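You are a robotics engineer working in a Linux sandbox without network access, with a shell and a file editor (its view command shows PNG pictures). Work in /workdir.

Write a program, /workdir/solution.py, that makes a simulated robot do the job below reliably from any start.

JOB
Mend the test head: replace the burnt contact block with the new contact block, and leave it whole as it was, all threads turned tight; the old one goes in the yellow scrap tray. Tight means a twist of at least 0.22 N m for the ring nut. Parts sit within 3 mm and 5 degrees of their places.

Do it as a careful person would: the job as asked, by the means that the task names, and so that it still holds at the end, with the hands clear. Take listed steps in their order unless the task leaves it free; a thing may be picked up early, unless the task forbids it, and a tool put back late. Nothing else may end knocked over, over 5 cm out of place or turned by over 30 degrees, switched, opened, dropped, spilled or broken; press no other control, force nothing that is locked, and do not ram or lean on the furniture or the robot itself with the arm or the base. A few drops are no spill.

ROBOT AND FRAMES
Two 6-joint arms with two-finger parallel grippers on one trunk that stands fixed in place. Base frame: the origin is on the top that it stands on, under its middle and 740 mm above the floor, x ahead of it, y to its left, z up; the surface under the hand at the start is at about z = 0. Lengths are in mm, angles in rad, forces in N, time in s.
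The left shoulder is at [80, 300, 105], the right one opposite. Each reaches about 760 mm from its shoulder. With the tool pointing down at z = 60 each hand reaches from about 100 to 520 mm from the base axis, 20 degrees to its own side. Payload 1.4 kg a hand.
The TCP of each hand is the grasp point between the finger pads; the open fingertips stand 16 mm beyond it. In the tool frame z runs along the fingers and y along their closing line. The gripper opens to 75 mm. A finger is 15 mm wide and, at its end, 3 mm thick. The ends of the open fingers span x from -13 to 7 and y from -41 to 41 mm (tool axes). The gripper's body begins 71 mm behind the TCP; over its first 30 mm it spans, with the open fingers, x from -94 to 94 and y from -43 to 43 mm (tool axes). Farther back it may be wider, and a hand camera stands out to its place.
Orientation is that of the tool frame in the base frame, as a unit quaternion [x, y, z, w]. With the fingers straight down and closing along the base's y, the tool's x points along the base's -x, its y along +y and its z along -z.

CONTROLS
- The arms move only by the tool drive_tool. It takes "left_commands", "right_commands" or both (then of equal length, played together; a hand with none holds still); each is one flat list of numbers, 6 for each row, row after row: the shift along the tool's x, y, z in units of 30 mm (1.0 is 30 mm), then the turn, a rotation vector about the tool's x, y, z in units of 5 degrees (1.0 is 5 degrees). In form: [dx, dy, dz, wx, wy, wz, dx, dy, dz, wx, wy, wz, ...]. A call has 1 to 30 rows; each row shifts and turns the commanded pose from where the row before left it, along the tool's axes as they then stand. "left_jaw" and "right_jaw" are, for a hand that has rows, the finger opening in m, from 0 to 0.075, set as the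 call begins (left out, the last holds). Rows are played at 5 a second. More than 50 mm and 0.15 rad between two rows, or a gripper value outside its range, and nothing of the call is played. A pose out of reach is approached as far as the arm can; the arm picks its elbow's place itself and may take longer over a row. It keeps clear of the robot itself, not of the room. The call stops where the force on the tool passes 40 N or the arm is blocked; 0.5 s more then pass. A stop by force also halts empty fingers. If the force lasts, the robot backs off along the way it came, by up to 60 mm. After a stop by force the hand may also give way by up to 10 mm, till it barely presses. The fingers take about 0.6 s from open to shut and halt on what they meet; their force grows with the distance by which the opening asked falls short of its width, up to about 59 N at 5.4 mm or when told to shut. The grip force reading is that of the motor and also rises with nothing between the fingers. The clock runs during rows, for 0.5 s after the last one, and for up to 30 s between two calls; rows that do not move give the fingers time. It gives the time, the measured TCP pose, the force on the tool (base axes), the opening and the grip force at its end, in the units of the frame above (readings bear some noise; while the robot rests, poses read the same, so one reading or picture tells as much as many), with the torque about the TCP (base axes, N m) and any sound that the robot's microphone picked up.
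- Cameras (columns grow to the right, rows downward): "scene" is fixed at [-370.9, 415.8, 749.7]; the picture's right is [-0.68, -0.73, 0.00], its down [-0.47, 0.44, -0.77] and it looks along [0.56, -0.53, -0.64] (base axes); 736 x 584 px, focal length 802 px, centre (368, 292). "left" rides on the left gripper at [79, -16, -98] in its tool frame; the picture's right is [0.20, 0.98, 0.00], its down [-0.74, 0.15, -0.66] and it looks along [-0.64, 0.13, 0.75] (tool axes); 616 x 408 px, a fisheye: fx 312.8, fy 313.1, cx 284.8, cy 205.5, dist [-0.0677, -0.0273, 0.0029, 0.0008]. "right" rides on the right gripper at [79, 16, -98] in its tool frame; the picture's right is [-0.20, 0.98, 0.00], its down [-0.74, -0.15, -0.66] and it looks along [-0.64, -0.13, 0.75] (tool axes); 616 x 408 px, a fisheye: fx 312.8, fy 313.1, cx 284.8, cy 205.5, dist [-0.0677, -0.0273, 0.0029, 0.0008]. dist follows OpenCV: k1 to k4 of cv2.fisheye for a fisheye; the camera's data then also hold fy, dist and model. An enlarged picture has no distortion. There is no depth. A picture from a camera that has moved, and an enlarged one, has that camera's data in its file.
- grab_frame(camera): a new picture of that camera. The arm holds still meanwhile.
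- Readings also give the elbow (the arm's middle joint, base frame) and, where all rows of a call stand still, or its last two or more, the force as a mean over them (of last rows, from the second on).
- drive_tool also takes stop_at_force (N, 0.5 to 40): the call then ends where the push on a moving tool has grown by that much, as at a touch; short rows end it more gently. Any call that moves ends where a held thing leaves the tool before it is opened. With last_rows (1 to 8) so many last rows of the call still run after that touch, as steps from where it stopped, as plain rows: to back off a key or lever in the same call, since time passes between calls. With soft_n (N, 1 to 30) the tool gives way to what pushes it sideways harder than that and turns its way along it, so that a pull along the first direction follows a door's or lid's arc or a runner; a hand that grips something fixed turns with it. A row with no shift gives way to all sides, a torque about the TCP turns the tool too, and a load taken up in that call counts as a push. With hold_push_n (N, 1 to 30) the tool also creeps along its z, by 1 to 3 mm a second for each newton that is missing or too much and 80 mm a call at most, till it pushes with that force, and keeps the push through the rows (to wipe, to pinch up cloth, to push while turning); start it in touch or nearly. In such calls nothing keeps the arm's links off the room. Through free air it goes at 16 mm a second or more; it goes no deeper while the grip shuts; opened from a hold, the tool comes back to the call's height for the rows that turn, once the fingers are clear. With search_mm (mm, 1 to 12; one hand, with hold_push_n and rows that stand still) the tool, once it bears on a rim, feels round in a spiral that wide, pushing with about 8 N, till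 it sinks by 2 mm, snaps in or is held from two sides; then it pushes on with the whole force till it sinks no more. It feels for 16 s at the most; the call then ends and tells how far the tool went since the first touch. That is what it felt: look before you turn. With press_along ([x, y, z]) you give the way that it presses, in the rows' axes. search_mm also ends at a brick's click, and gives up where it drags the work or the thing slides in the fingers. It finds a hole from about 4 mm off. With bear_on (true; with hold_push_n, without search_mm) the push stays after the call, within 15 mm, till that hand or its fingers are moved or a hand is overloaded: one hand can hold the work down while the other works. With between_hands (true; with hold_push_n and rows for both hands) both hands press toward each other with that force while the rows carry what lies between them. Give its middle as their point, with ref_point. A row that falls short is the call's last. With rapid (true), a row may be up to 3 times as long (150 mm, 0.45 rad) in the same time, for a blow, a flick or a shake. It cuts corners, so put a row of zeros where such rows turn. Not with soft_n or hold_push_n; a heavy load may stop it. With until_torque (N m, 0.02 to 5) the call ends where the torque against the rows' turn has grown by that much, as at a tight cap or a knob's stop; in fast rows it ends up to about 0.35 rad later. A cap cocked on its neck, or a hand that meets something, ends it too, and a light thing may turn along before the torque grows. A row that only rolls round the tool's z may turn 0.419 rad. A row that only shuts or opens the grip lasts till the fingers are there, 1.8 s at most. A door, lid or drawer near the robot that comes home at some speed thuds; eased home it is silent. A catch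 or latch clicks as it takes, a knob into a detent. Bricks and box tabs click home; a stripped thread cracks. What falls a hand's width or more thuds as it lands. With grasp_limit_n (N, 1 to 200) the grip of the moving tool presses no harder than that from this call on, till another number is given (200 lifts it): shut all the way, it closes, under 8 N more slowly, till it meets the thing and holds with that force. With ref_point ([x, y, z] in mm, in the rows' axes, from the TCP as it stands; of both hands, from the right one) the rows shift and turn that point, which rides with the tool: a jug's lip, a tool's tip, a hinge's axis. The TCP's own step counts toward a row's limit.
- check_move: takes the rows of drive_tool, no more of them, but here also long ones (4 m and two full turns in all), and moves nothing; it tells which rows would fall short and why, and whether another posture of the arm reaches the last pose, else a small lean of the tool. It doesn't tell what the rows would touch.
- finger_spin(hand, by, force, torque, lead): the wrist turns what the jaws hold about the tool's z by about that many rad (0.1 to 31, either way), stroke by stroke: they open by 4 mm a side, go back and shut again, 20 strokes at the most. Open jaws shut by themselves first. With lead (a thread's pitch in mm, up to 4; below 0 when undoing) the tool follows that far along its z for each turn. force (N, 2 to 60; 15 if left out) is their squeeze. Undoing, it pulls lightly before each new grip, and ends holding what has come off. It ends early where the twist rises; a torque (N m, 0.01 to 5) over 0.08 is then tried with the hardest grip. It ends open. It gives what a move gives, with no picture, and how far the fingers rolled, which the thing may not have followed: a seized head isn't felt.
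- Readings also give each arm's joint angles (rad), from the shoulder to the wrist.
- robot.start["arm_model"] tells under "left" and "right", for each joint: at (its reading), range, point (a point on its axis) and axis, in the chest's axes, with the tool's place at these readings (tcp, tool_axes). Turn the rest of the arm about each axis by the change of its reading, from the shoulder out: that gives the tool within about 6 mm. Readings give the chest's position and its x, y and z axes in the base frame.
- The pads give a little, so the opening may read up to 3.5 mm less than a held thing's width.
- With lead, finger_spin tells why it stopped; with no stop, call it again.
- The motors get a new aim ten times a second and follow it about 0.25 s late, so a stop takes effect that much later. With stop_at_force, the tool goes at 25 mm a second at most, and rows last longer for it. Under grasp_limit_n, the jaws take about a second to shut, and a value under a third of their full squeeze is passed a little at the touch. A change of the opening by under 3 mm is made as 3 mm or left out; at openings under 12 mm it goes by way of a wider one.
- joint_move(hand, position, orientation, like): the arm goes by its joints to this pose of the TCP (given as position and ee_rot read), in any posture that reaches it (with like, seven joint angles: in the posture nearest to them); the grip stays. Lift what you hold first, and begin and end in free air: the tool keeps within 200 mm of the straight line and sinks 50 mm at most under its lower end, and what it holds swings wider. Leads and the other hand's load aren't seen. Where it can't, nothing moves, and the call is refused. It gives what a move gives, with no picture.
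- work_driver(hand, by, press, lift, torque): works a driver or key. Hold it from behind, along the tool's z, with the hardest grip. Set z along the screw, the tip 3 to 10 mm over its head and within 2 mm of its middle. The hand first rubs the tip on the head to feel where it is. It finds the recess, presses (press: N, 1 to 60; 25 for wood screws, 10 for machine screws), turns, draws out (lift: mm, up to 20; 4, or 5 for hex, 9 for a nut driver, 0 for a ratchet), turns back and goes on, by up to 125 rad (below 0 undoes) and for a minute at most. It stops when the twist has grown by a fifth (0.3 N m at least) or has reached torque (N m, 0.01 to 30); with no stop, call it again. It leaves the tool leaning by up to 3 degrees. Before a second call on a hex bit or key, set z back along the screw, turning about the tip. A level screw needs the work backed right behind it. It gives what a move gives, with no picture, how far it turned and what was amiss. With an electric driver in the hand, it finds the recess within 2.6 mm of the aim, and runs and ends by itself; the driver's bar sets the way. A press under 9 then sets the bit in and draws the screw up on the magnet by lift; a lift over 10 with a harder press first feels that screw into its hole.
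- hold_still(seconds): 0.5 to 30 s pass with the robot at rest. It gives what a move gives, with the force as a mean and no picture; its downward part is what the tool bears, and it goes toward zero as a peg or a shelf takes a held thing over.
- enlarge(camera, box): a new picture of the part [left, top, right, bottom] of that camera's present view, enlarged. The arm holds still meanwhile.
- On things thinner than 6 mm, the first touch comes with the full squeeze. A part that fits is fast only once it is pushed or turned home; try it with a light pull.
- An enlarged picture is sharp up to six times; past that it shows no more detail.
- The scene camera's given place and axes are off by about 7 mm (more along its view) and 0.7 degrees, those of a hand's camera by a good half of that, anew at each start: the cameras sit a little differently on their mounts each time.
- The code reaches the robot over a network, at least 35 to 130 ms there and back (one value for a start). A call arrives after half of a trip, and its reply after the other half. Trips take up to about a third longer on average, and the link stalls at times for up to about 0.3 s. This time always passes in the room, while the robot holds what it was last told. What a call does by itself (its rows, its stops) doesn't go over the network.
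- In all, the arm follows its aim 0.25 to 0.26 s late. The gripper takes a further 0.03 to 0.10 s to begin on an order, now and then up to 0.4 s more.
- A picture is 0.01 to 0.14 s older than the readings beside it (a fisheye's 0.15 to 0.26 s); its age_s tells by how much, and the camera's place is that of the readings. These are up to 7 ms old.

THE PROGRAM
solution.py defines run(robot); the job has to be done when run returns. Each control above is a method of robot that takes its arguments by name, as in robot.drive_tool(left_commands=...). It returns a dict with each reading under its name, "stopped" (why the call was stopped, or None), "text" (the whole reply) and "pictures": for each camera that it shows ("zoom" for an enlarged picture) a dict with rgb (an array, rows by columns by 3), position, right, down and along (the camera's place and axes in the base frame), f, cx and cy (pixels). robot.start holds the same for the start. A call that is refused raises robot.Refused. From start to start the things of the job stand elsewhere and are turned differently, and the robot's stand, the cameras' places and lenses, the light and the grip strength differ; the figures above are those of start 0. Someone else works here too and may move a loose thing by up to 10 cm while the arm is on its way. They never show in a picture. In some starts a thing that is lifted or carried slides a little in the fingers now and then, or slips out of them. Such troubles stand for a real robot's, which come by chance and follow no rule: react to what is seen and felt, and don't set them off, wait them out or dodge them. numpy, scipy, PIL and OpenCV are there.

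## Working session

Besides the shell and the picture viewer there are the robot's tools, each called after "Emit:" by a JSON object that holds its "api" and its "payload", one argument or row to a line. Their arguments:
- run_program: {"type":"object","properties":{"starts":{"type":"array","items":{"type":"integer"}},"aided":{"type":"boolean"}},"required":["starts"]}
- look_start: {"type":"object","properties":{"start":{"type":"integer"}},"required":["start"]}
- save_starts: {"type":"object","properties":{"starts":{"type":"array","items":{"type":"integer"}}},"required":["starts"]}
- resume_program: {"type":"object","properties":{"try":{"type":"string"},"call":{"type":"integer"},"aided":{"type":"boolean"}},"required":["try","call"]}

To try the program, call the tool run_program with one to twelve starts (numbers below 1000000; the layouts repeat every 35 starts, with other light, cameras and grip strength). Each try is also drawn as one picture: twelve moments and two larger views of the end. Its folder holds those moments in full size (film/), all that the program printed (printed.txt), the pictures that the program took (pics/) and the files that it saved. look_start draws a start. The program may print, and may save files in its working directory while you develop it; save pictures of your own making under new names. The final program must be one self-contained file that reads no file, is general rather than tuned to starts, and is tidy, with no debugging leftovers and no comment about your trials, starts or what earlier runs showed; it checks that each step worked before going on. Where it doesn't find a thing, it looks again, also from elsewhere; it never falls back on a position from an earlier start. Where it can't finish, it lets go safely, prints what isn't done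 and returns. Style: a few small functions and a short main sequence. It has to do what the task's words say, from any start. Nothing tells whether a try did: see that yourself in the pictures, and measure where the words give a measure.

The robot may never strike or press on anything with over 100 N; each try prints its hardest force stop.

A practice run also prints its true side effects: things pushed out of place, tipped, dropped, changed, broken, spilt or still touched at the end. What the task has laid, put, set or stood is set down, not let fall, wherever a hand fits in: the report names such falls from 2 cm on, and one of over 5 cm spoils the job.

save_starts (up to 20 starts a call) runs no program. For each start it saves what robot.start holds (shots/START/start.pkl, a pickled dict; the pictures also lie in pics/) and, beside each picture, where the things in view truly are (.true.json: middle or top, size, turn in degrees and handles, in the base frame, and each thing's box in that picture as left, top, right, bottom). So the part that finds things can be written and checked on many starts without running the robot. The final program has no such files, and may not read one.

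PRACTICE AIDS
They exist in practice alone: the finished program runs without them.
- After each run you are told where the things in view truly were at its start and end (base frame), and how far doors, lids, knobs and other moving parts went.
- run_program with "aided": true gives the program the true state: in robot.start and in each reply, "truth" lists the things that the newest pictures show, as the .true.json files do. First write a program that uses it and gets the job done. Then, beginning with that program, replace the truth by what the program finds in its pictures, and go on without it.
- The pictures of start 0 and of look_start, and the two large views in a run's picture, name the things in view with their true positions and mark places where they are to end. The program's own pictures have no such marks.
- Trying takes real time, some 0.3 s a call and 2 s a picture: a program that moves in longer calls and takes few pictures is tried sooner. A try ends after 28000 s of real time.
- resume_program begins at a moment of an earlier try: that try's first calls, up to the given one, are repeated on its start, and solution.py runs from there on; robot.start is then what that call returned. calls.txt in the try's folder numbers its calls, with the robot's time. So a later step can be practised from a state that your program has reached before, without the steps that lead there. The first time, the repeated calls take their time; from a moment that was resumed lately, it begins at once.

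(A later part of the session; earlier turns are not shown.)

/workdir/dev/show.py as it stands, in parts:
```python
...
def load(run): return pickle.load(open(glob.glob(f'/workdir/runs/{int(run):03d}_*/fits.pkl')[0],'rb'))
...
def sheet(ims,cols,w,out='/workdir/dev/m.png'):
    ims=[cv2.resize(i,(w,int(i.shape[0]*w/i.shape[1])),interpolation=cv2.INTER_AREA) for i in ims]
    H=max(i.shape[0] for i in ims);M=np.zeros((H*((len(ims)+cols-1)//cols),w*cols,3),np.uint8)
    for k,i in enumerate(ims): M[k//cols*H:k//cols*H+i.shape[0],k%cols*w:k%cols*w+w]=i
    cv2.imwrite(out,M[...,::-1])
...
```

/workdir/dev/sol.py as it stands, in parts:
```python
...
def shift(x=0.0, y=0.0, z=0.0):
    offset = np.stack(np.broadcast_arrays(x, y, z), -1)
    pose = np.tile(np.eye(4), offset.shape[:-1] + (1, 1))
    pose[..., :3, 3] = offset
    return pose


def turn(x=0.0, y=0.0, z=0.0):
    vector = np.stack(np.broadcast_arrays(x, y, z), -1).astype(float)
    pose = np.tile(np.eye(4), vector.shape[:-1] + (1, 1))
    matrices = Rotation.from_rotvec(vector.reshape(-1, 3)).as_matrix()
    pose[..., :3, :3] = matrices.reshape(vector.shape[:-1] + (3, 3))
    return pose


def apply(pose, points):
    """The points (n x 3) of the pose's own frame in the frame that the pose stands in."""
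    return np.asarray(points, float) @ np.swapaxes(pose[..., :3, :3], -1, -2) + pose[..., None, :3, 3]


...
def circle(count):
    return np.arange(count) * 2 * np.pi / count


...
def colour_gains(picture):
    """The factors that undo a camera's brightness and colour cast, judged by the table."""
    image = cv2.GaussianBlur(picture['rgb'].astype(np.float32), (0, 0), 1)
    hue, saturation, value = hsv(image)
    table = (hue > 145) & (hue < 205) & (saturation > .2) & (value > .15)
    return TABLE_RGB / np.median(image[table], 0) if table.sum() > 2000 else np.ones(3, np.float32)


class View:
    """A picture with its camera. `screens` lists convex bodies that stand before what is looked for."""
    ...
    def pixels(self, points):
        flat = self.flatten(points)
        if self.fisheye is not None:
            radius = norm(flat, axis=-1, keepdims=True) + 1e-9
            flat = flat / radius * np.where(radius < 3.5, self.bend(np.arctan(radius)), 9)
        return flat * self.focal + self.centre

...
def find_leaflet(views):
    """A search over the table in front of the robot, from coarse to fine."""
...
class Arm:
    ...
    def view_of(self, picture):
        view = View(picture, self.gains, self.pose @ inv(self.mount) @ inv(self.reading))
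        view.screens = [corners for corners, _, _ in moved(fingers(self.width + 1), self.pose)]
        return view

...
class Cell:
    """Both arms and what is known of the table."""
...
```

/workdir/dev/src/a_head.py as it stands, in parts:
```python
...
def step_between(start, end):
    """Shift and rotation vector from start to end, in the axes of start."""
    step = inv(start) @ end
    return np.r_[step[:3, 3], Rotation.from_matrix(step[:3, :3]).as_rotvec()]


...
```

View /workdir/runs/022_start0/film.png

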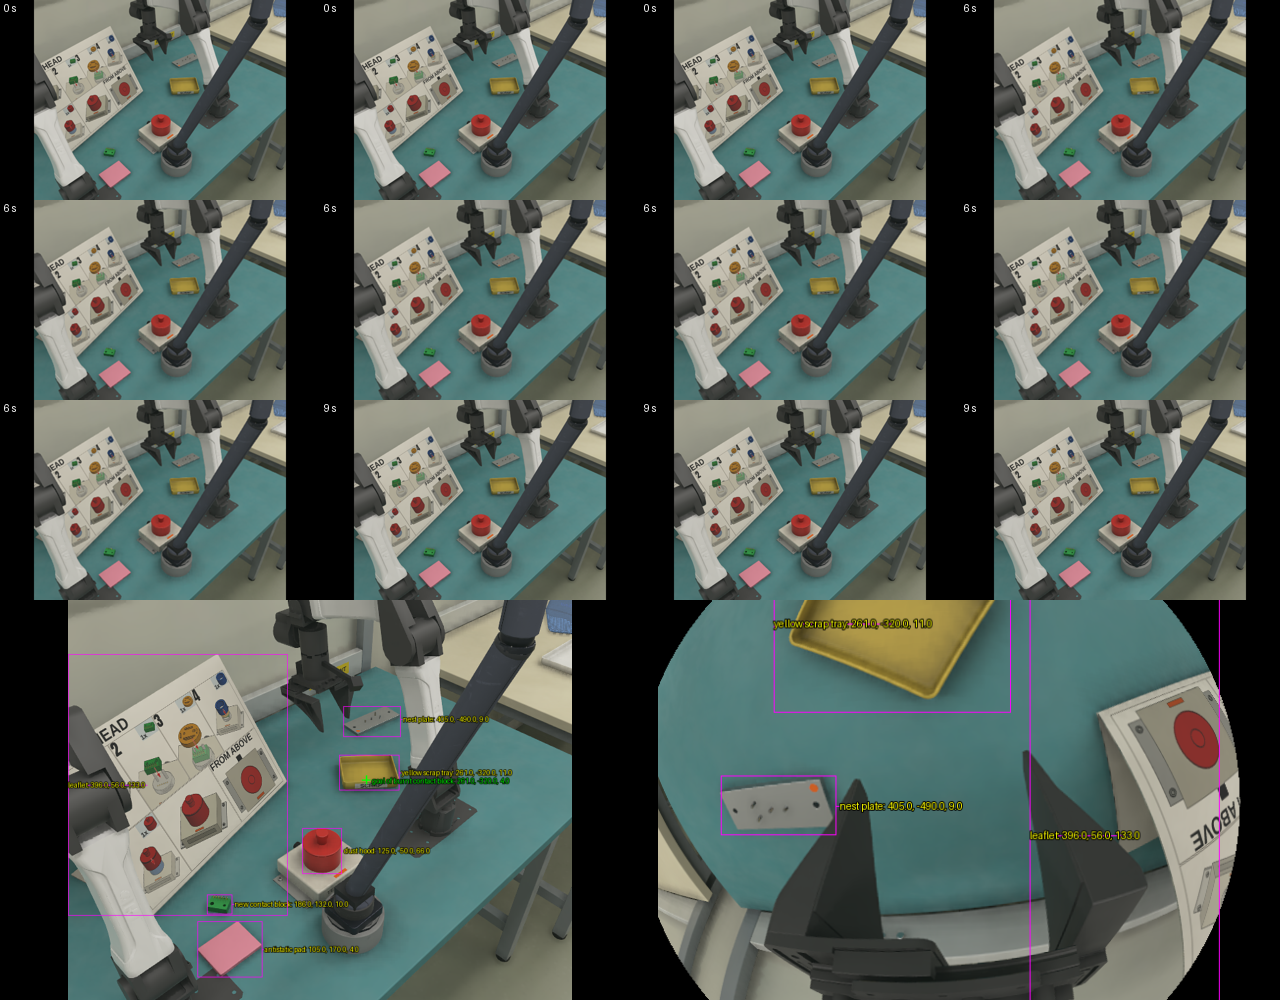

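```bash
cd /workdir/dev; cat show.py; cat t1.py; python3 - <<'E'
import pickle,numpy as np,sol,glob,json
np.set_printoptions(precision=2,suppress=True)
for r in ('022_start1','022_start2','022_start12'):
    P,F=pickle.load(open(f'/workdir/runs/{r}/fits.pkl','rb'))
    for f in F:
        if tuple(f['spread'])[:3]==(3,3,6): print(r,f['id'],sol.step_between(f['start'],f['pose'])*[1,1,1,57,57,57],round(f['match'],2))
E
ls shots/0 ../shots/0 2>/dev/null
```

```text
"""show.py RUN cols width id...   draws the fits on the pictures"""
import sys,glob,pickle
from sol import *
def load(run): return pickle.load(open(glob.glob(f'/workdir/runs/{int(run):03d}_*/fits.pkl')[0],'rb'))
def view(p):
    v=View(dict(p['pic'],rgb=cv2.imdecode(p['png'],1)),p['gains']);v.pose=p['pose'];v.eye=v.pose[:3,3];return v
def draw(v,pose,edges,im,col=(255,255,0),sc=1):
    for p in v.pixels(apply(pose,outline(v,pose,edges)[0])): cv2.circle(im,tuple(np.round(((p+.5)*sc-.5)*16).astype(int).tolist()),14,col,-1,cv2.LINE_AA,4)
def sheet(ims,cols,w,out='/workdir/dev/m.png'):
    ims=[cv2.resize(i,(w,int(i.shape[0]*w/i.shape[1])),interpolation=cv2.INTER_AREA) for i in ims]
    H=max(i.shape[0] for i in ims);M=np.zeros((H*((len(ims)+cols-1)//cols),w*cols,3),np.uint8)
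    for k,i in enumerate(ims): M[k//cols*H:k//cols*H+i.shape[0],k%cols*w:k%cols*w+w]=i
    cv2.imwrite(out,M[...,::-1])
if __name__=='__main__':
    PICS,FITS=load(sys.argv[1]);ims=[]
    for i in map(int,sys.argv[4:]):
        v=view(PICS[i]);im=np.clip(v.image*1.15,0,255).astype(np.uint8);best={}
        for f in FITS:
            k=f['edges'][0][1:]+(len(f['edges']),)
            if f['id']==i and f['match']>=best.get(k,{'match':-1})['match']: best[k]=f
        for f in best.values(): v.screens=f['screens'];draw(v,f['pose'],f['edges'],im,(255,255,0) if f['match']>.45 else (255,0,255))
        cv2.putText(im,f"#{i} "+' '.join(f"{f['match']:.2f}" for f in best.values()),(5,25),0,.8,(255,255,255),2);ims.append(im)
    sheet(ims,int(sys.argv[2]),int(sys.argv[3]))
from sol import *
import pickle,json,time
np.set_printoptions(precision=1,suppress=True,linewidth=170)
for s in range(35):
    d=pickle.load(open(f'../shots/{s}/start.pkl','rb'));th={}
    for c in ['scene','left','right']:
        for t in json.load(open(f'../shots/{s}/pics/000_{c}.true.json'))['things']:
            if 'centre' in t: th.setdefault(t['name'].split()[0],t)
    V=[View(p,colour_gains(p)) for p in (d['pictures'][c] for c in ('scene','left','right'))]
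    t0=time.time();L=find_leaflet(V);t=th['leaflet'];T=shift(*t['centre'][:2])@turn(z=np.radians(t['yaw']+90));e=step_between(T,L)
    o=f'{s} leaf {e[:2]} {np.degrees(e[5]):.0f} {time.time()-t0:.1f}s'
    for n,thing,foot in (('dust',dust_hood(),34),('new',contact_block('n','green'),0),('yellow',scrap_tray(),0)):
        B=[b for b in blobs(V[0],thing,foot) if b[0]<430 and (apply(inv(L),[b])[0,0]<-96 or abs(apply(inv(L),[b])[0,1])>210)]
        o+=f' | {n} '+' '.join(str((b[:2]-th[n]['centre'][:2]).round().astype(int)) for b in B)
    print(o)
022_start1 26 [-0.83  0.15 -0.57 -0.33 -0.44 -0.3 ] 0.49
022_start1 32 [ 0.64 -0.42 -0.24  0.25 -0.12 -0.02] 0.79
022_start1 38 [ 0.1   0.06 -0.47  0.23  0.14 -0.  ] 0.84
022_start1 44 [0.31 3.08 0.78 1.68 0.5  0.  ] 0.85
022_start1 49 [2.   1.99 0.83 1.74 0.53 0.  ] 0.86
022_start1 54 [-1.04  3.17  0.84  1.67  0.45 -0.  ] 0.86
022_start1 59 [0.08 3.53 0.8  1.71 0.46 0.  ] 0.83
022_start1 64 [-0.21  3.52  0.73  1.66  0.45  0.  ] 0.82
022_start1 69 [0.44 3.29 0.73 1.69 0.45 0.  ] 0.81
022_start1 74 [-1.02  3.5   0.77  1.74  0.44  0.  ] 0.84
022_start1 79 [1.1  3.22 0.77 1.72 0.44 0.  ] 0.86
022_start2 26 [ 0.22 -0.38 -1.08 -0.42 -0.02  0.23] 0.71
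022_start2 33 [ 0.29  0.09 -0.19 -0.22  0.02 -0.31] 0.89
022_start2 39 [-0.15  0.05 -0.56 -0.17  0.21 -0.  ] 0.76
022_start2 45 [-0.23 -3.06  0.58 -1.56  0.05 -0.  ] 0.88
022_start2 51 [-0.61  2.72  0.94  1.83 -0.13  0.  ] 0.87
022_start2 56 [ 0.01  2.76  0.98  1.73  0.37 -0.  ] 0.89
022_start2 61 [-0.19  3.21  0.94  1.69  0.37 -0.  ] 0.84
022_start2 66 [-0.04  2.99  0.96  1.72  0.38 -0.  ] 0.85
022_start2 71 [-0.36  2.79  0.94  1.66  0.39 -0.  ] 0.85
022_start2 76 [-0.53  3.53  0.91  1.77  0.39  0.  ] 0.85
022_start2 81 [0.16 3.41 0.96 1.69 0.4  0.  ] 0.87
022_start12 29 [ 0.44 -0.43 -1.03 -0.47  0.17  0.32] 0.63
022_start12 35 [-0.46  0.3  -0.09  0.14  0.16 -0.07] 0.81
022_start12 41 [-0.48 -0.64  0.14 -0.73  0.47  0.  ] 0.81
022_start12 52 [ 0.38  3.05  0.83  1.59 -0.06  0.  ] 0.83
022_start12 59 [-0.37  0.64  1.11 -0.5   1.19  0.  ] 0.8
../shots/0:
pics
start.pkl
```

```bash
cd /workdir; sed -n '/== 5/,/== 6/p' runs/022_start1/printed.txt | cut -c1-220; sed -n '/== 2/,/== 3/p' runs/022_start12/printed.txt | cut -c1-260 | head -24;  sed -n '/== 5/,/== 6/p' runs/022_start12/printed.txt | cut -c1-220
```

```text
[151 195] == 5 put on the new contact block (real 317s, checks 19)
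[157 208]    odd drive_tool {'the left forearm leant on something, up to 11 N': ''}
[157 208]   travel left [ 20.6 122.9  99.1] y177.8 t0.3 miss [ 0.3 -1.7  1.1] cost 4.7 rank 0
[167 209]  grasp new contact block left [ 0.  0. 19.] y180.0 t0.0 34
[170 212]   travel left [ 18.7 123.6  60.2] y-178.1 t1.3 miss [-0.2  0.7  2.8] cost 0.0 rank 0
[172 214]   spot new contact block True [ 18.5 121.9   3.2] y2.7 t0.4 m0.86 #20
[177 220]   closed 33.1 [ 0.3 -0.5 19.1] y-179.5 t0.2
[180 224]    odd drive_tool {'the left forearm leant on something, up to 10 N': ''}
[180 224]   travel left [170.7  53.2 109.3] y-176.2 t0.2 miss [-0.   1.6  3.2] cost 2.5 rank 0
[182 225]   grip [ 2.  -0.2 19.3] y180.0 t0.9 m0.62 #21
[182 225]   head [174.4  55.2   1.4] y3.4 t0.0 m0.90 #21 lean [-2.9 -0.5] held [-5.7 -2.  88.6] y0.4 t1.0
[185 229]   grip [ 2.   0.4 19.1] y179.8 t1.1 m0.57 #22
[185 229]   head [174.1  54.4   1.4] y3.4 t0.0 m0.90 #22 lean [-2.9 -0.5] held [-0.7 -2.1 73.9] y0.0 t0.6
[188 232]   grip [ 2.   0.4 19.6] y179.8 t1.0 m0.61 #23
[188 232]   head [174.4  53.9   1.1] y3.4 t0.0 m0.89 #23 lean [-3.2 -0.3] held [ 1.  -0.5 63.8] y0.2 t0.2
[191 236]   grip [ 2.1  0.1 19.5] y179.8 t1.1 m0.64 #24
[191 236]   head [174.3  54.3   1.2] y3.4 t0.0 m0.87 #24 lean [-3.1 -0.3] held [-0.1  0.3 63.7] y-0.2 t0.2
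[194 240]   grip [ 1.9  0.  19.4] y179.6 t0.7 m0.54 #25
[194 240]   head [174.3  54.4   1.4] y3.4 t0.0 m0.90 #25 lean [-3.1 -0.2] held [-0.9  0.1 57.7] y-0.1 t0.3
[195 242]   lower True [172.9  54.4  44.7] y3.4 t0.3 [0.3, -0.3, 0.8]
[199 246]   head [174.2  54.6   1.9] y3.3 t0.0 m0.91 #26 lean [-3.2 -0.2] 
[199 246]  seat ok new contact block [-0.8  0.2 -0.6] y-0.3 t0.6 m0.49 #26
[199 246] == 6 put on the guide plate (real 410s, checks 33)
[41 50] == 2 take off the ring nut (real 87s, checks 6)
[42 50]  grasp ring nut left [ 0.  0. 30.] y-105.0 t0.0 58
[46 61]   travel left [177.6 219.3 103.9] y-100.6 t0.8 miss [-0.6 -1.6  1. ] cost 0.0 rank 0
[48 62]   head [175.6 219.2  -0.6] y4.4 t0.0 m0.92 #11 lean [-0.7  5. ] 
[54 69]   closed 57.0 [ 0.7  0.2 29.8] y-104.8 t0.2
[56 69]   strokes [-164.9   84.3]
[57 72]   roll 189 False [177.9 209.9  65.7] y87.5 t2.9 [-0.8, -3.8, 0.1] [-0.09, -0.38, -0.04]
[61 78]    odd drive_tool {'left hand out of reach, approached as far as the arm can': "row 1 (row 1: the arm would meet the robot's body; short by 8.0 mm and 0.017 rad)"}
[62 78]    odd drive_tool {'left hand out of reach, approached as far as the arm can': "row 1 (row 1: the arm would meet the robot's body; short by 9.0 mm and 0.017 rad)"}
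[63 79]    odd drive_tool {'left hand out of reach, approached as far as the arm can': "row 1 (row 1: the arm would meet the robot's body; short by 9.0 mm and 0.017 rad)"}
[64 81]   closed 56.6 [-0.6  1.9 40.1] y-164.3 t0.3
[65 85]   roll 249 False [178.6 213.5  81. ] y87.9 t2.1 [-0.1, 1.2, 2.8] [-0.1, -0.12, -0.05]
[69 91]    odd drive_tool {'left hand out of reach, approached as far as the arm can': "row 2 (row 2: the arm would meet the robot's body; short by 8.0 mm and 0.0 rad)"}
[70 91]    odd drive_tool {'left hand out of reach, approached as far as the arm can': "row 1 (row 1: the arm would meet the robot's body; short by 9.0 mm and 0.017 rad)"}
[71 92]    odd drive_tool {'left hand out of reach, approached as far as the arm can': "row 1 (row 1: the arm would meet the robot's body; short by 9.0 mm and 0.017 rad)"}
[72 94]   closed 57.3 [-1.6  1.7 40.7] y-164.8 t0.5
[73 97]   roll 249 False [178.6 214.9  79.4] y87.5 t1.0 [-1.2, -1.0, 1.9] [-0.14, -0.5, -0.04]
[77 103]    odd drive_tool {'left hand out of reach, approached as far as the arm can': "row 2 (row 2: the arm would meet the robot's body; short by 10.0 mm and 0.0 rad)"}
[78 104]    odd drive_tool {'left hand out of reach, approached as far as the arm can': "row 1 (row 1: the arm would meet the robot's body; short by 9.0 mm and 0.017 rad)"}
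[79 105]    odd drive_tool {'left hand out of reach, approached as far as the arm can': "row 1 (row 1: the arm would meet the robot's body; short by 9.0 mm and 0.017 rad)"}
[80 107]   closed 56.8 [-1.8  1.9 40.2] y-164.5 t0.5
[81 110]   roll 249 False [178.2 215.8  78.8] y87.5 t1.1 [-0.3, -1.5, -0.9] [-0.03, -0.39, -0.06]
[85 116]    odd drive_tool {'left hand out of reach, approached as far as the arm can': "row 2 (row 2: the arm would meet the robot's body; short by 10.0 mm and 0.0 rad)"}
[86 117]    odd drive_tool {'left hand out of reach, approached as far as the arm can': "row 1 (row 1: the arm would meet the robot's body; short by 10.0 mm and 0.017 rad)"}
[155 209] == 5 put on the new contact block (real 345s, checks 19)
[158 221]   travel left [101.  480.9  94.3] y137.6 t1.1 miss [-1.9  2.6 -0.8] cost 1.9 rank 0
[162 222]  grasp new contact block left [ 0.  0. 19.] y90.0 t0.0 24
[165 230]   travel left [124.8 503.   59.2] y34.0 t1.1 miss [-1.8 -0.2  1.5] cost 0.0 rank 0
[167 231]   spot new contact block True [120.9 494.9   1.6] y-57.3 t1.0 m0.98 #20
[172 238]   closed 23.4 [-0.3 -0.6 17.9] y89.8 t0.0
[175 246]   travel left [176.8 216.6 104.2] y93.6 t1.0 miss [-0.2  2.1  2.2] cost 7.3 rank 0
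[177 247]   grip [ 0.1  0.  18.5] y90.4 t0.2 m0.98 #21
[177 247]   head [175.  217.3   0. ] y4.4 t0.0 m0.55 #21 lean [-1.  5.] held [ 1.9 -0.8 85.6] y-1.3 t0.9
[177 247] TROUBLE the head was not recognised
Trying again: the head was not recognised.
[180 255]   travel left [320.  144.2  63.6] y-118.7 t0.5 miss [-3.7  1.9  0.1] cost 6.8 rank 0
[182 256]   grip [-0.5  0.1 17.9] y89.9 t0.9 m0.58 #22
[184 259]   lower True [318.9 139.8  -3.3] y150.2 t0.2 [-0.5, 1.5, -0.2]
[188 266]   travel left [318.8 137.3 100.4] y-32.6 t0.7 miss [1.3 2.2 5.3] cost 0.6 rank 0
[192 266]  grasp new contact block left [ 0.  0. 19.] y-90.0 t0.0 24
[195 272]   travel left [322.7 133.1  53.9] y59.6 t1.0 miss [1. 1. 0.] cost 0.0 rank 0
[197 274]   spot new contact block True [324.8 131.3  -2.2] y149.7 t0.8 m0.99 #24
[202 281]   closed 23.5 [ 1.1 -0.4 19. ] y-90.0 t0.2
[205 287]   travel left [181.  214.4 106.7] y-85.3 t0.9 miss [ 3.  -4.7  3.6] cost 3.5 rank 0
[207 288]   grip [ 0.5 -0.4 19. ] y-89.5 t0.3 m0.97 #25
[207 288]   head [175.  216.4  -0.9] y4.2 t0.0 m0.87 #25 lean [-1.2  5.4] held [ 5.6 -2.2 88.6] y0.1 t1.3
[209 290]   grip [ 0.3 -0.3 18.9] y-89.7 t0.3 m0.91 #26
[209 290]   head [175.  216.6  -0.3] y4.3 t0.0 m0.91 #26 lean [-1.2  5.3] held [ 5.7 -2.6 88.1] y-0.1 t1.2
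[212 293]   grip [ 0.4 -0.2 19.3] y-89.6 t0.4 m0.92 #27
[212 293]   head [175.3 217.8   0. ] y4.6 t0.0 m0.93 #27 lean [-1.   5.1] held [-3.5  1.7 69.7] y-0.5 t0.6
[215 297]   grip [ 0.1 -0.5 19.3] y-89.6 t0.3 m0.95 #28
[215 297]   head [175.2 217.4  -0.1] y4.6 t0.0 m0.91 #28 lean [-1.1  5.1] held [ 0.3 -0.5 60.5] y-0.1 t0.3
[216 298]   lower True [175.4 216.9  43.3] y4.5 t0.2 [-0.6, -0.5, 0.3]
[220 302]   head [174.9 217.8   0.2] y4.7 t0.0 m0.93 #29 lean [-1.1  5. ] 
[220 302]  seat ok new contact block [ 0.4 -0.4 -1. ] y0.3 t0.5 m0.63 #29
[220 302] == 6 put on the guide plate (real 499s, checks 30)
```

```bash
cd /workdir/runs/022_start1; ls film; ls pics | head -80 | tr '\n' ' '; cat /workdir/dev/kin.py; sed -n 150,160p calls.txt
```

```text
00_0s.png
01_30s.png
02_57s.png
03_92s.png
04_116s.png
05_167s.png
06_214s.png
07_297s.png
08_368s.png
09_504s.png
10_589s.png
11_664s.png
000_left.json 000_left.png 000_right.json 000_right.png 000_scene.json 000_scene.png 007_zoom.json 007_zoom.png 009_left.json 009_left.png 014_zoom.json 014_zoom.png 016_right.json 016_right.png 017_scene.json 017_scene.png 022_left.json 022_left.png 029_zoom.json 029_zoom.png 041_left.json 041_left.png 053_zoom.json 053_zoom.png 116_left.json 116_left.png 129_zoom.json 129_zoom.png 140_left.json 140_left.png 153_zoom.json 153_zoom.png 166_left.json 166_left.png 171_left.json 171_left.png 178_left.json 178_left.png 187_left.json 187_left.png 201_left.json 201_left.png 212_zoom.json 212_zoom.png 215_zoom.json 215_zoom.png 218_zoom.json 218_zoom.png 221_zoom.json 221_zoom.png 225_zoom.json 225_zoom.png 230_zoom.json 230_zoom.png 236_left.json 236_left.png 243_left.json 243_left.png 256_zoom.json 256_zoom.png 259_zoom.json 259_zoom.png 263_zoom.json 263_zoom.png 267_zoom.json 267_zoom.png 271_left.json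 271_left.png 279_left.json 279_left.png 293_zoom.json 293_zoom.png 296_zoom.json 296_zoom.png 299_zoom.json 299_zoom.png 347_zoom.json 347_zoom.png 351_left.json 351_left.png import numpy as np, pickle
from scipy.spatial.transform import Rotation as Rot
def fk(m,q,chest=np.array([0,0,105.])):
    T=np.eye(4)
    for i in range(7):
        a=np.array(m['axis'][i]); 
        if not a.any(): continue
        a=a/np.linalg.norm(a)
        R=Rot.from_rotvec(a*(q[i]-m['at'][i])).as_matrix(); p=np.array(m['point'][i])
        A=np.eye(4);A[:3,:3]=R;A[:3,3]=p-R@p
        T=T@A
    B=np.eye(4);B[:3,:3]=np.array(m['tool_axes']).T;B[:3,3]=m['tcp']
    T=T@B;T[:3,3]+=chest
    return T
if __name__=='__main__':
    np.set_printoptions(precision=3,suppress=True,linewidth=150)
    for s in (0,3,12):
      d=pickle.load(open(f'shots/{s}/start.pkl','rb'))
      for side in ('left','right'):
        m=d['arm_model'][side]
        q=[0,0,0,np.pi/2,np.pi/2,np.pi/2,0]
        print(fk(m,q)[:3].ravel())
        # joints at the reference posture
        T=np.eye(4)
        for i in range(7):
            a=np.array(m['axis'][i])
            if not a.any(): continue
            a=a/np.linalg.norm(a);p=np.array(m['point'][i])
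            if s==0: print(i,T[:3,:3]@p+T[:3,3],T[:3,:3]@a)
            R=Rot.from_rotvec(a*(q[i]-m['at'][i])).as_matrix()
            A=np.eye(4);A[:3,:3]=R;A[:3,3]=p-R@p
            T=T@A
    for s in range(35):
      d=pickle.load(open(f'shots/{s}/start.pkl','rb'))
      print(s,d['left_position'],d['right_position'],d['left_ee_rot'],d['right_ee_rot'], d['pictures']['scene']['position'],d['pictures']['scene']['f'],d['pictures']['left']['f'])
150 195.2 s hold_still
151 195.3 s grab_frame
152 195.7 s check_move
153 195.8 s check_move
154 195.8 s check_move
155 195.9 s check_move
156 202.7 s drive_tool
157 207.6 s drive_tool
158 208.6 s hold_still
159 208.7 s grab_frame
160 209.1 s check_move
```

View /workdir/runs/022_start1/film.png

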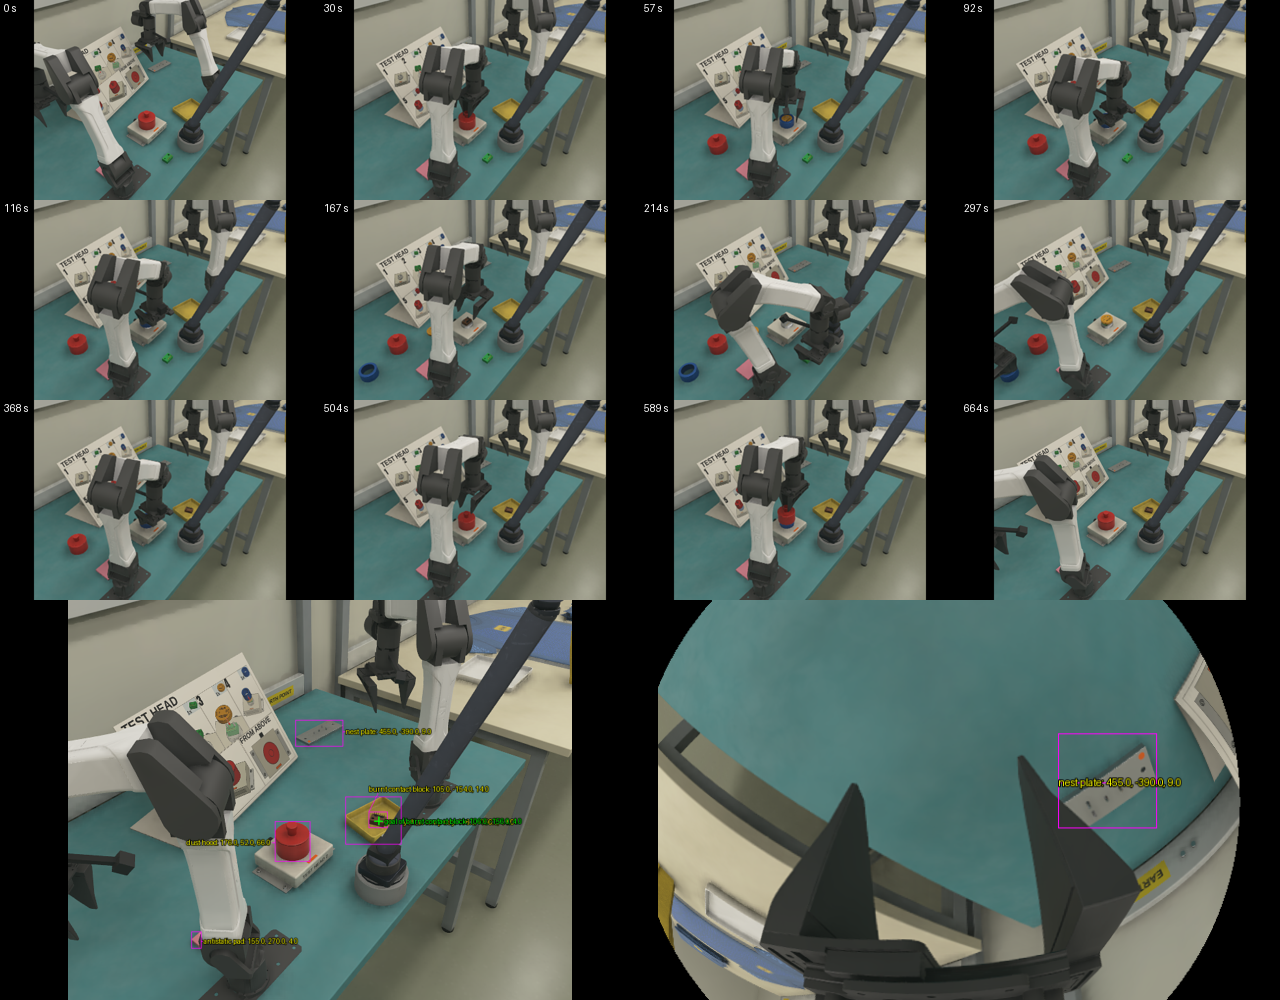

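View /workdir/runs/022_start1/film/06_214s.png

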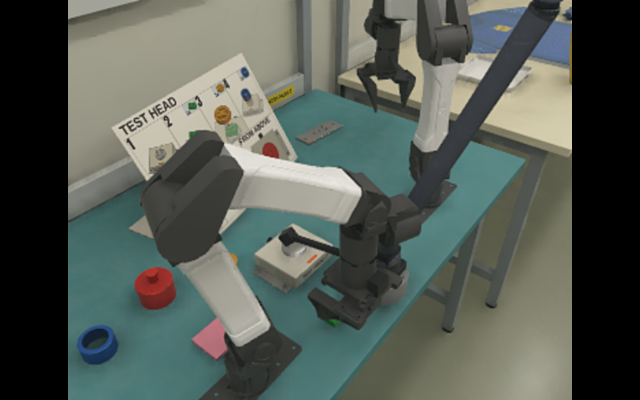

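```bash
cd /workdir/dev; sed -n '/== 1/,/== 5/p' ../runs/022_start1/printed.txt | grep -E "lower|travel" | cut -c1-150; cd ..; python3 dev/kin.py 2>/dev/null | head -8 | cut -c1-150; python3 - <<'E'
import pickle
d=pickle.load(open('/workdir/shots/1/start.pkl','rb'));print(d['arm_model']['left'])
E
```

```text
[23 23]   travel left [172.6  53.1 132.5] y-86.4 t0.6 miss [-1.4 -1.1 -0.6] cost 0.0 rank 0
[33 38]   travel left [321.7 278.7 111.7] y59.4 t0.2 miss [-0.4  1.4  2.6] cost 2.8 rank 0
[37 42]   lower True [320.2 280.    1.5] y150.4 t0.8 [-0.9, 0.3, -1.7]
[43 52]   travel left [173.5  53.  108.5] y-56.0 t0.6 miss [ 1.2 -2.7  2.5] cost 0.0 rank 0
[94 126]   travel left [298.5 418.   78.1] y90.0 t0.6 miss [-1.1 -1.3  0.8] cost 3.6 rank 0
[98 130]   lower True [299.4 418.8   1.3] y149.5 t0.2 [0.2, 0.0, 0.1]
[105 142]   travel left [172.3  51.4 114.4] y-56.2 t0.6 miss [ 0.6 -1.7  2.3] cost 0.0 rank 0
[115 154]   travel left [279.3 135.3  69.4] y-1.0 t0.4 miss [-0.5  3.9  4.7] cost 3.7 rank 0
[119 159]   lower True [277.8 141.9   6. ] y60.5 t0.3 [0.0, 0.2, -0.3]
[126 167]   travel left [171.6  51.5 101.8] y-86.6 t0.2 miss [-0.5 -0.8  0.4] cost 0.0 rank 0
[138 183]   travel left [ 123.5 -149.3   92. ] y30.0 t1.3 miss [3.  1.3 9.2] cost 1.2 rank 0
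[142 186]   travel left [ 106.1 -159.4   82.5] y22.0 t0.6 miss [0.2 2.3 2.6] cost 1.0 rank 0
[146 190]   lower True [ 103.  -155.    15.1] y108.8 t0.4 [-0.6, 1.7, 0.8]
[ -1.      0.     -0.    281.022   0.      1.     -0.    299.97    0.     -0.     -1.    188.776]
0 [ 60.  300.  -40.9] [ 0.  0. -1.]
1 [ 80.    299.942  -0.   ] [0. 1. 0.]
3 [ 80.021 299.993 264.027] [0. 1. 0.]
4 [325.016 299.921 324.081] [ 0.  1. -0.]
5 [364.472 299.999 250.04 ] [ 1. -0. -0.]
6 [324.93  300.028 214.737] [0. 0. 1.]
[  -1.      -0.      -0.     281.038   -0.       1.      -0.    -300.029    0.      -0.      -1.     188.71 ]
{'at': [0.00803, 0.44192, 0.0, 1.31004, 1.40656, 1.56713, 0.00977], 'range': [[-2.58309, 3.01942], [-1.53589, 2.05949], [0.0, 0.0], [0.03491, 3.05433], [-1.53589, 1.53589], [0.03491, 3.10669], [-2.05949, 2.05949]], 'point': [[60.0, 300.0, -40.9], [80.0, 299.8, 0.0], [80.0, 299.8, 0.0], [192.9, 298.9, 238.7], [444.7, 296.9, 253.5], [482.9, 296.6, 178.9], [442.9, 296.8, 144.2]], 'axis': [[0.0, 0.0, -1.0], [0.008, 1.0, 0.0], [0.0, 0.0, 0.0], [0.008, 1.0, 0.0], [0.008, 1.0, 0.0], [0.9998, -0.008, -0.017], [0.017, 0.0035, 0.9999]], 'slides': [False, False, False, False, False, False, False], 'tcp': [396.6, 296.3, 14.0], 'tool_axes': [[-0.9999, -0.0019, 0.017], [-0.0019, 1.0, -0.0034], [-0.017, -0.0035, -0.9999]]}
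```

```bash
cd /workdir/dev; cat > t4.py <<'E'
from sol import *
import pickle,show
ims=[]
for s in (0,1,3,5,12,20):
    d=pickle.load(open(f'../shots/{s}/start.pkl','rb'));p=d['pictures']['scene'];v=View(p,colour_gains(p));print(s,p['position'])
    im=np.clip(v.image*1.2,0,255).astype(np.uint8)
    for z in range(0,700,50):
        for x,c in ((0,(255,0,0)),(-.25*max(z-80,0),(0,255,0)),(-.5*max(z-80,0),(255,255,0))):
            q=v.pixels(np.array([[x,0,z]],float))[0];cv2.circle(im,tuple(q.round().astype(int).tolist()),4,c,-1)
    ims.append(im)
show.sheet(ims,3,480)
E
python3 t4.py
```

```text
0 [-370.9  415.8  749.7]
1 [-308.9  587.4  714.8]
3 [-153.6 -386.2  859.8]
5 [-253.1 -272.8  845.4]
12 [-156.1 -962.4 1466.8]
20 [-254.4 -624.9 1121.2]
```

View /workdir/dev/m.png

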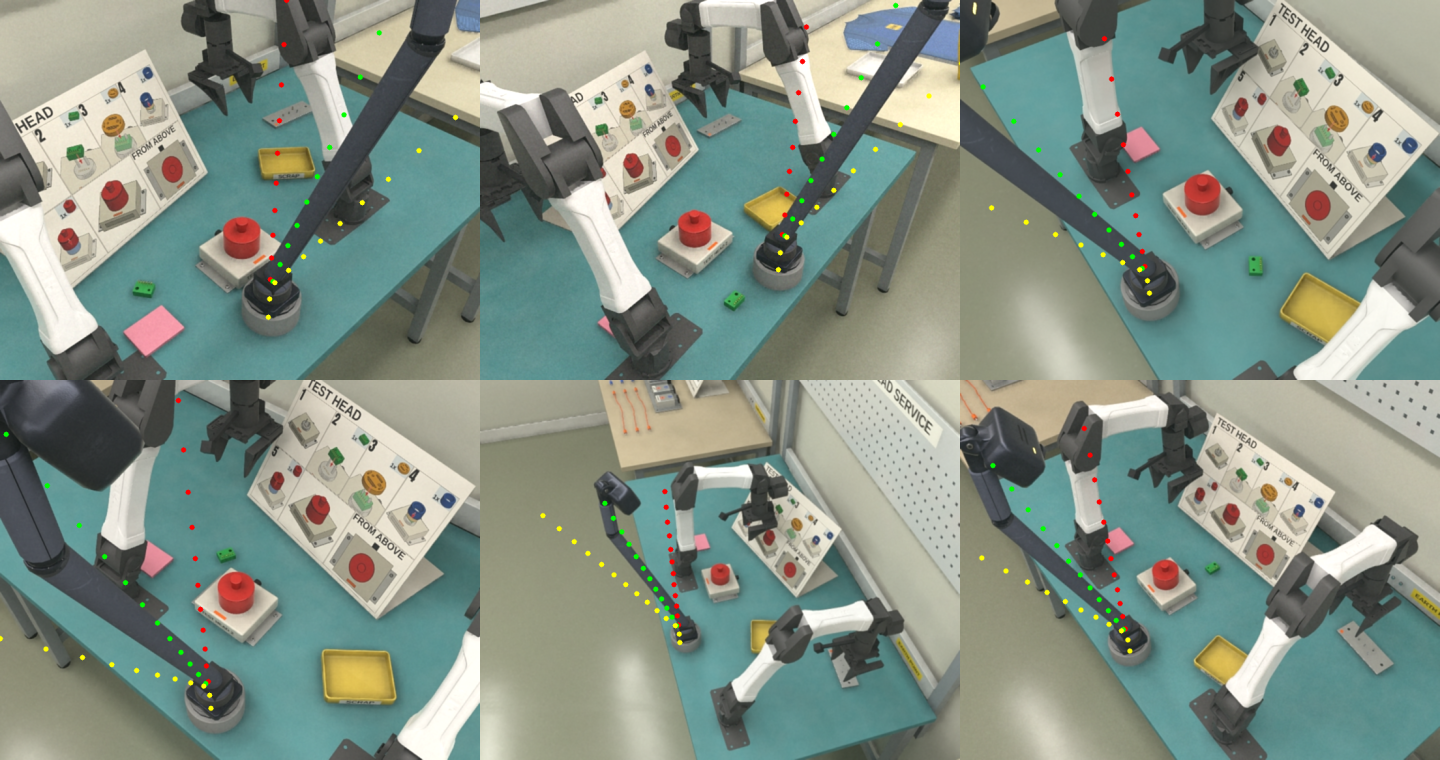

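```bash
cd /workdir/dev; cat > t5.py <<'E'
from sol import *
import pickle,json,show
np.set_printoptions(precision=0,suppress=True,linewidth=170)
class R: pass
ims=[]
for s in range(35):
    r=R();r.start=d=pickle.load(open(f'../shots/{s}/start.pkl','rb'));th={}
    for c in ['scene','left','right']:
        for t in json.load(open(f'../shots/{s}/pics/000_{c}.true.json'))['things']:
            if 'centre' in t: th.setdefault(t['name'].split()[0],t)
    cell=Cell(r);V=[View(d['pictures']['scene'],cell.scene_gains)]+[a.view_of(d['pictures'][a.side]) for a in cell.arms]
    L=find_leaflet(V);t=th['leaflet'];T=shift(*t['centre'][:2])@turn(z=np.radians(t['yaw']+90));e=step_between(T,L)
    print(s,'L',T[:2,3],round(t['yaw']+90),'err',e[:2],round(np.degrees(e[5])),*[(a.side[0],(inv(T)@a.pose)[:3,3]) for a in cell.arms])
    if s in(1,4,20,16):
        v=V[0];im=np.clip(v.image*1.3,0,255).astype(np.uint8);a=cell.arms[1]
        for x in (-44,-84,-124,-144):
            for z,c in ((-150,(255,0,0)),(-190,(0,255,0)),(-230,(255,255,0))):
                cv2.circle(im,tuple(v.pixels(apply(a.pose,[(x,0,z)]))[0].round().astype(int).tolist()),2,c,-1)
        cv2.circle(im,tuple(v.pixels(apply(a.pose,[(79,16,-98)]))[0].round().astype(int).tolist()),2,(255,0,255),-1)
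        q=v.pixels(apply(a.pose,[(0,0,-130)]))[0].round().astype(int);im=cv2.copyMakeBorder(im,200,200,200,200,0)
        ims.append(cv2.resize(im[q[1]+70:q[1]+330,q[0]+70:q[0]+330],(520,520)))
show.sheet(ims,4,400)
E
python3 t5.py
```

```text
0 L [413.  54.] 12 err [ 17. -28.] 1 ('l', array([ 34., 244., 109.])) ('r', array([ -87., -340.,  120.]))
1 L [471. -22.] 11 err [ 9. -2.] -2 ('l', array([-12., 327., 119.])) ('r', array([-124., -255.,  124.]))
2 L [495.  28.] 13 err [-1. -5.] 0 ('l', array([-124.,  304.,  122.])) ('r', array([-170., -293.,  123.]))
3 L [415.  82.] -3 err [  1. -14.] 1 ('l', array([-123.,  208.,  141.])) ('r', array([   3., -378.,  120.]))
4 L [430. 196.] 3 err [-5. -1.] 0 ('l', array([-120.,  107.,  128.])) ('r', array([ -57., -490.,  120.]))
5 L [472.  56.] -15 err [ 4. -3.] 0 ('l', array([-136.,  212.,  118.])) ('r', array([  19., -359.,  121.]))
6 L [411.  48.] -15 err [10. 15.] 5 ('l', array([-169.,  213.,  147.])) ('r', array([  74., -336.,  123.]))
7 L [499.  51.] -8 err [-5.  8.] -2 ('l', array([-135.,  229.,  107.])) ('r', array([ -52., -358.,  121.]))
8 L [ 487. -282.] -8 err [18. 37.] -1 ('l', array([-171.,  559.,  117.])) ('r', array([-107.,   47.,  122.]))
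9 L [440.  98.] -4 err [-10.   6.] 2 ('l', array([-150.,  188.,  148.])) ('r', array([ -16., -396.,  121.]))
10 L [500.  23.] -15 err [ 6. 17.] 0 ('l', array([-171.,  237.,  116.])) ('r', array([ -16., -334.,  121.]))
11 L [471. -20.] -15 err [ 4. 22.] -4 ('l', array([-152.,  287.,  117.])) ('r', array([   0., -289.,  126.]))
12 L [449. 292.] 16 err [20. -5.] -1 ('l', array([-137.,   46.,  149.])) ('r', array([-211., -551.,  120.]))
13 L [460.  -2.] 3 err [ 6. 17.] 0 ('l', array([-47., 300., 115.])) ('r', array([ -77., -291.,  120.]))
14 L [467. 108.] 18 err [9. 2.] 0 ('l', array([-93., 228., 118.])) ('r', array([-191., -363.,  120.]))
15 L [485.  97.] -16 err [-0.  0.] 1 ('l', array([-141.,  167.,  116.])) ('r', array([  24., -401.,  121.]))
16 L [ 455. -138.] -3 err [-10.   2.] 2 ('l', array([-81., 430., 121.])) ('r', array([-140., -166.,  126.]))
17 L [418.  76.] -12 err [5. 8.] 1 ('l', array([-157.,  192.,  128.])) ('r', array([  58., -368.,  124.]))
18 L [490.  -5.] 12 err [ 17. -14.] 1 ('l', array([-28., 314., 113.])) ('r', array([-150., -266.,  120.]))
19 L [462. 171.] -2 err [3. 9.] 1 ('l', array([-161.,  119.,  126.])) ('r', array([ -48., -468.,  121.]))
20 L [484. 128.] 4 err [11. -1.] 2 ('l', array([-168.,  180.,  132.])) ('r', array([-116., -417.,  121.]))
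21 L [ 466. -146.] 5 err [-1.  4.] 0 ('l', array([-30., 446., 108.])) ('r', array([-172., -136.,  125.]))
22 L [ 444. -151.] 1 err [ 1. 16.] -1 ('l', array([-39., 448., 125.])) ('r', array([-142., -143.,  127.]))
23 L [403. 300.] 14 err [16. 35.] -1 ('l', array([-116.,  -29.,  135.])) ('r', array([-150., -577.,  121.]))
24 L [ 470. -276.] 18 err [-3.  7.] -1 ('l', array([108., 565., 113.])) ('r', array([-163.,   32.,  126.]))
25 L [511.  55.] 7 err [-12.  -9.] -2 ('l', array([-103.,  180.,  124.])) ('r', array([-157., -334.,  122.]))
26 L [481. -25.] 6 err [9. 2.] 0 ('l', array([-51., 328., 114.])) ('r', array([-111., -261.,  120.]))
27 L [ 482. -117.] -13 err [ 8. -1.] -3 ('l', array([-176.,  383.,  120.])) ('r', array([-131., -214.,  126.]))
28 L [482. -82.] 7 err [ 8. -1.] 0 ('l', array([-37., 385., 115.])) ('r', array([-110., -202.,  120.]))
29 L [ 502. -242.] -11 err [-6. -7.] 1 ('l', array([-207.,  509.,  118.])) ('r', array([-117.,   -1.,  124.]))
30 L [377.  78.] -10 err [18.  0.] 1 ('l', array([-108.,  203.,  121.])) ('r', array([  84., -364.,  122.]))
31 L [489.  55.] 13 err [ 4. 12.] 0 ('l', array([-125.,  277.,  132.])) ('r', array([-169., -321.,  121.]))
32 L [495.  81.] 9 err [0. 1.] 2 ('l', array([-155.,  243.,  130.])) ('r', array([-157., -357.,  124.]))
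33 L [441.  39.] 18 err [-1. -1.] 3 ('l', array([ 35., 262., 120.])) ('r', array([-145., -305.,  124.]))
34 L [444. 265.] -1 err [-9.  5.] 2 ('l', array([-141.,   29.,  139.])) ('r', array([ -37., -562.,  121.]))
```

View /workdir/dev/m.png

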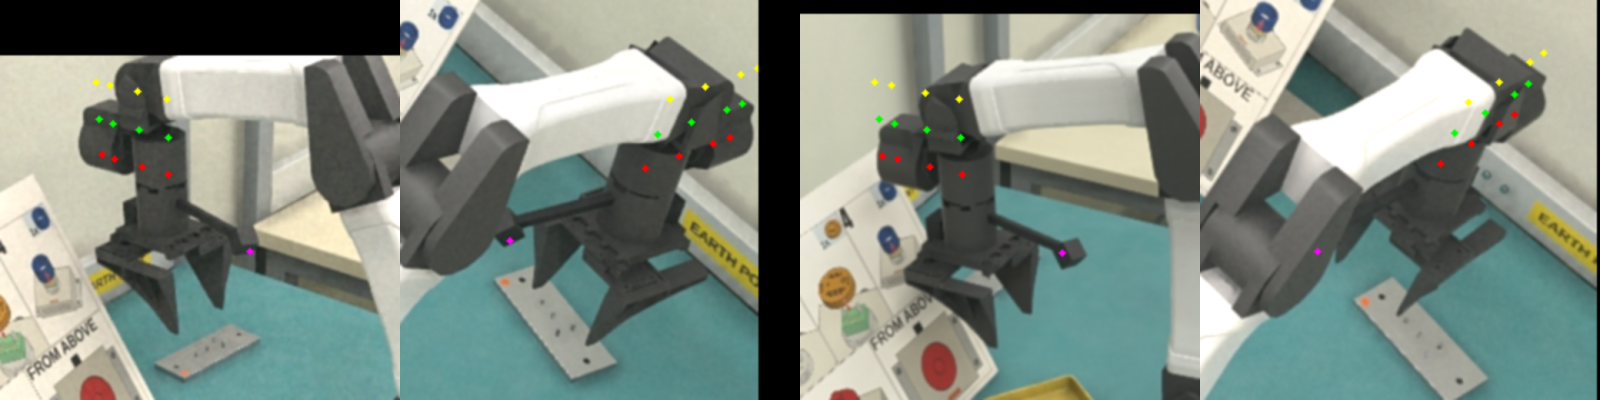

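```bash
cd /workdir/dev; sed -i 's|def load(run): .*|def load(run): return pickle.load(open(glob.glob("/workdir/runs/"+(run if "_" in run else f"{int(run):03d}_*")+"/fits.pkl")[0],"rb"))|' show.py; grep -A3 "== 1" ../runs/022_start1/printed.txt | cut -c1-120;  python3 show.py 022_start1 2 700 44 71
```

```text
[19 20] == 1 take off the dust hood (real 36s, checks 3)
[20 20]  grasp dust hood left [ 0.  0. 62.] y-90.0 t0.0 21
[23 23]   travel left [172.6  53.1 132.5] y-86.4 t0.6 miss [-1.4 -1.1 -0.6] cost 0.0 rank 0
[25 24]   head [170.6  52.5   2.8] y3.2 t0.0 m0.94 #9 lean [-2.3 -0.9] 
```

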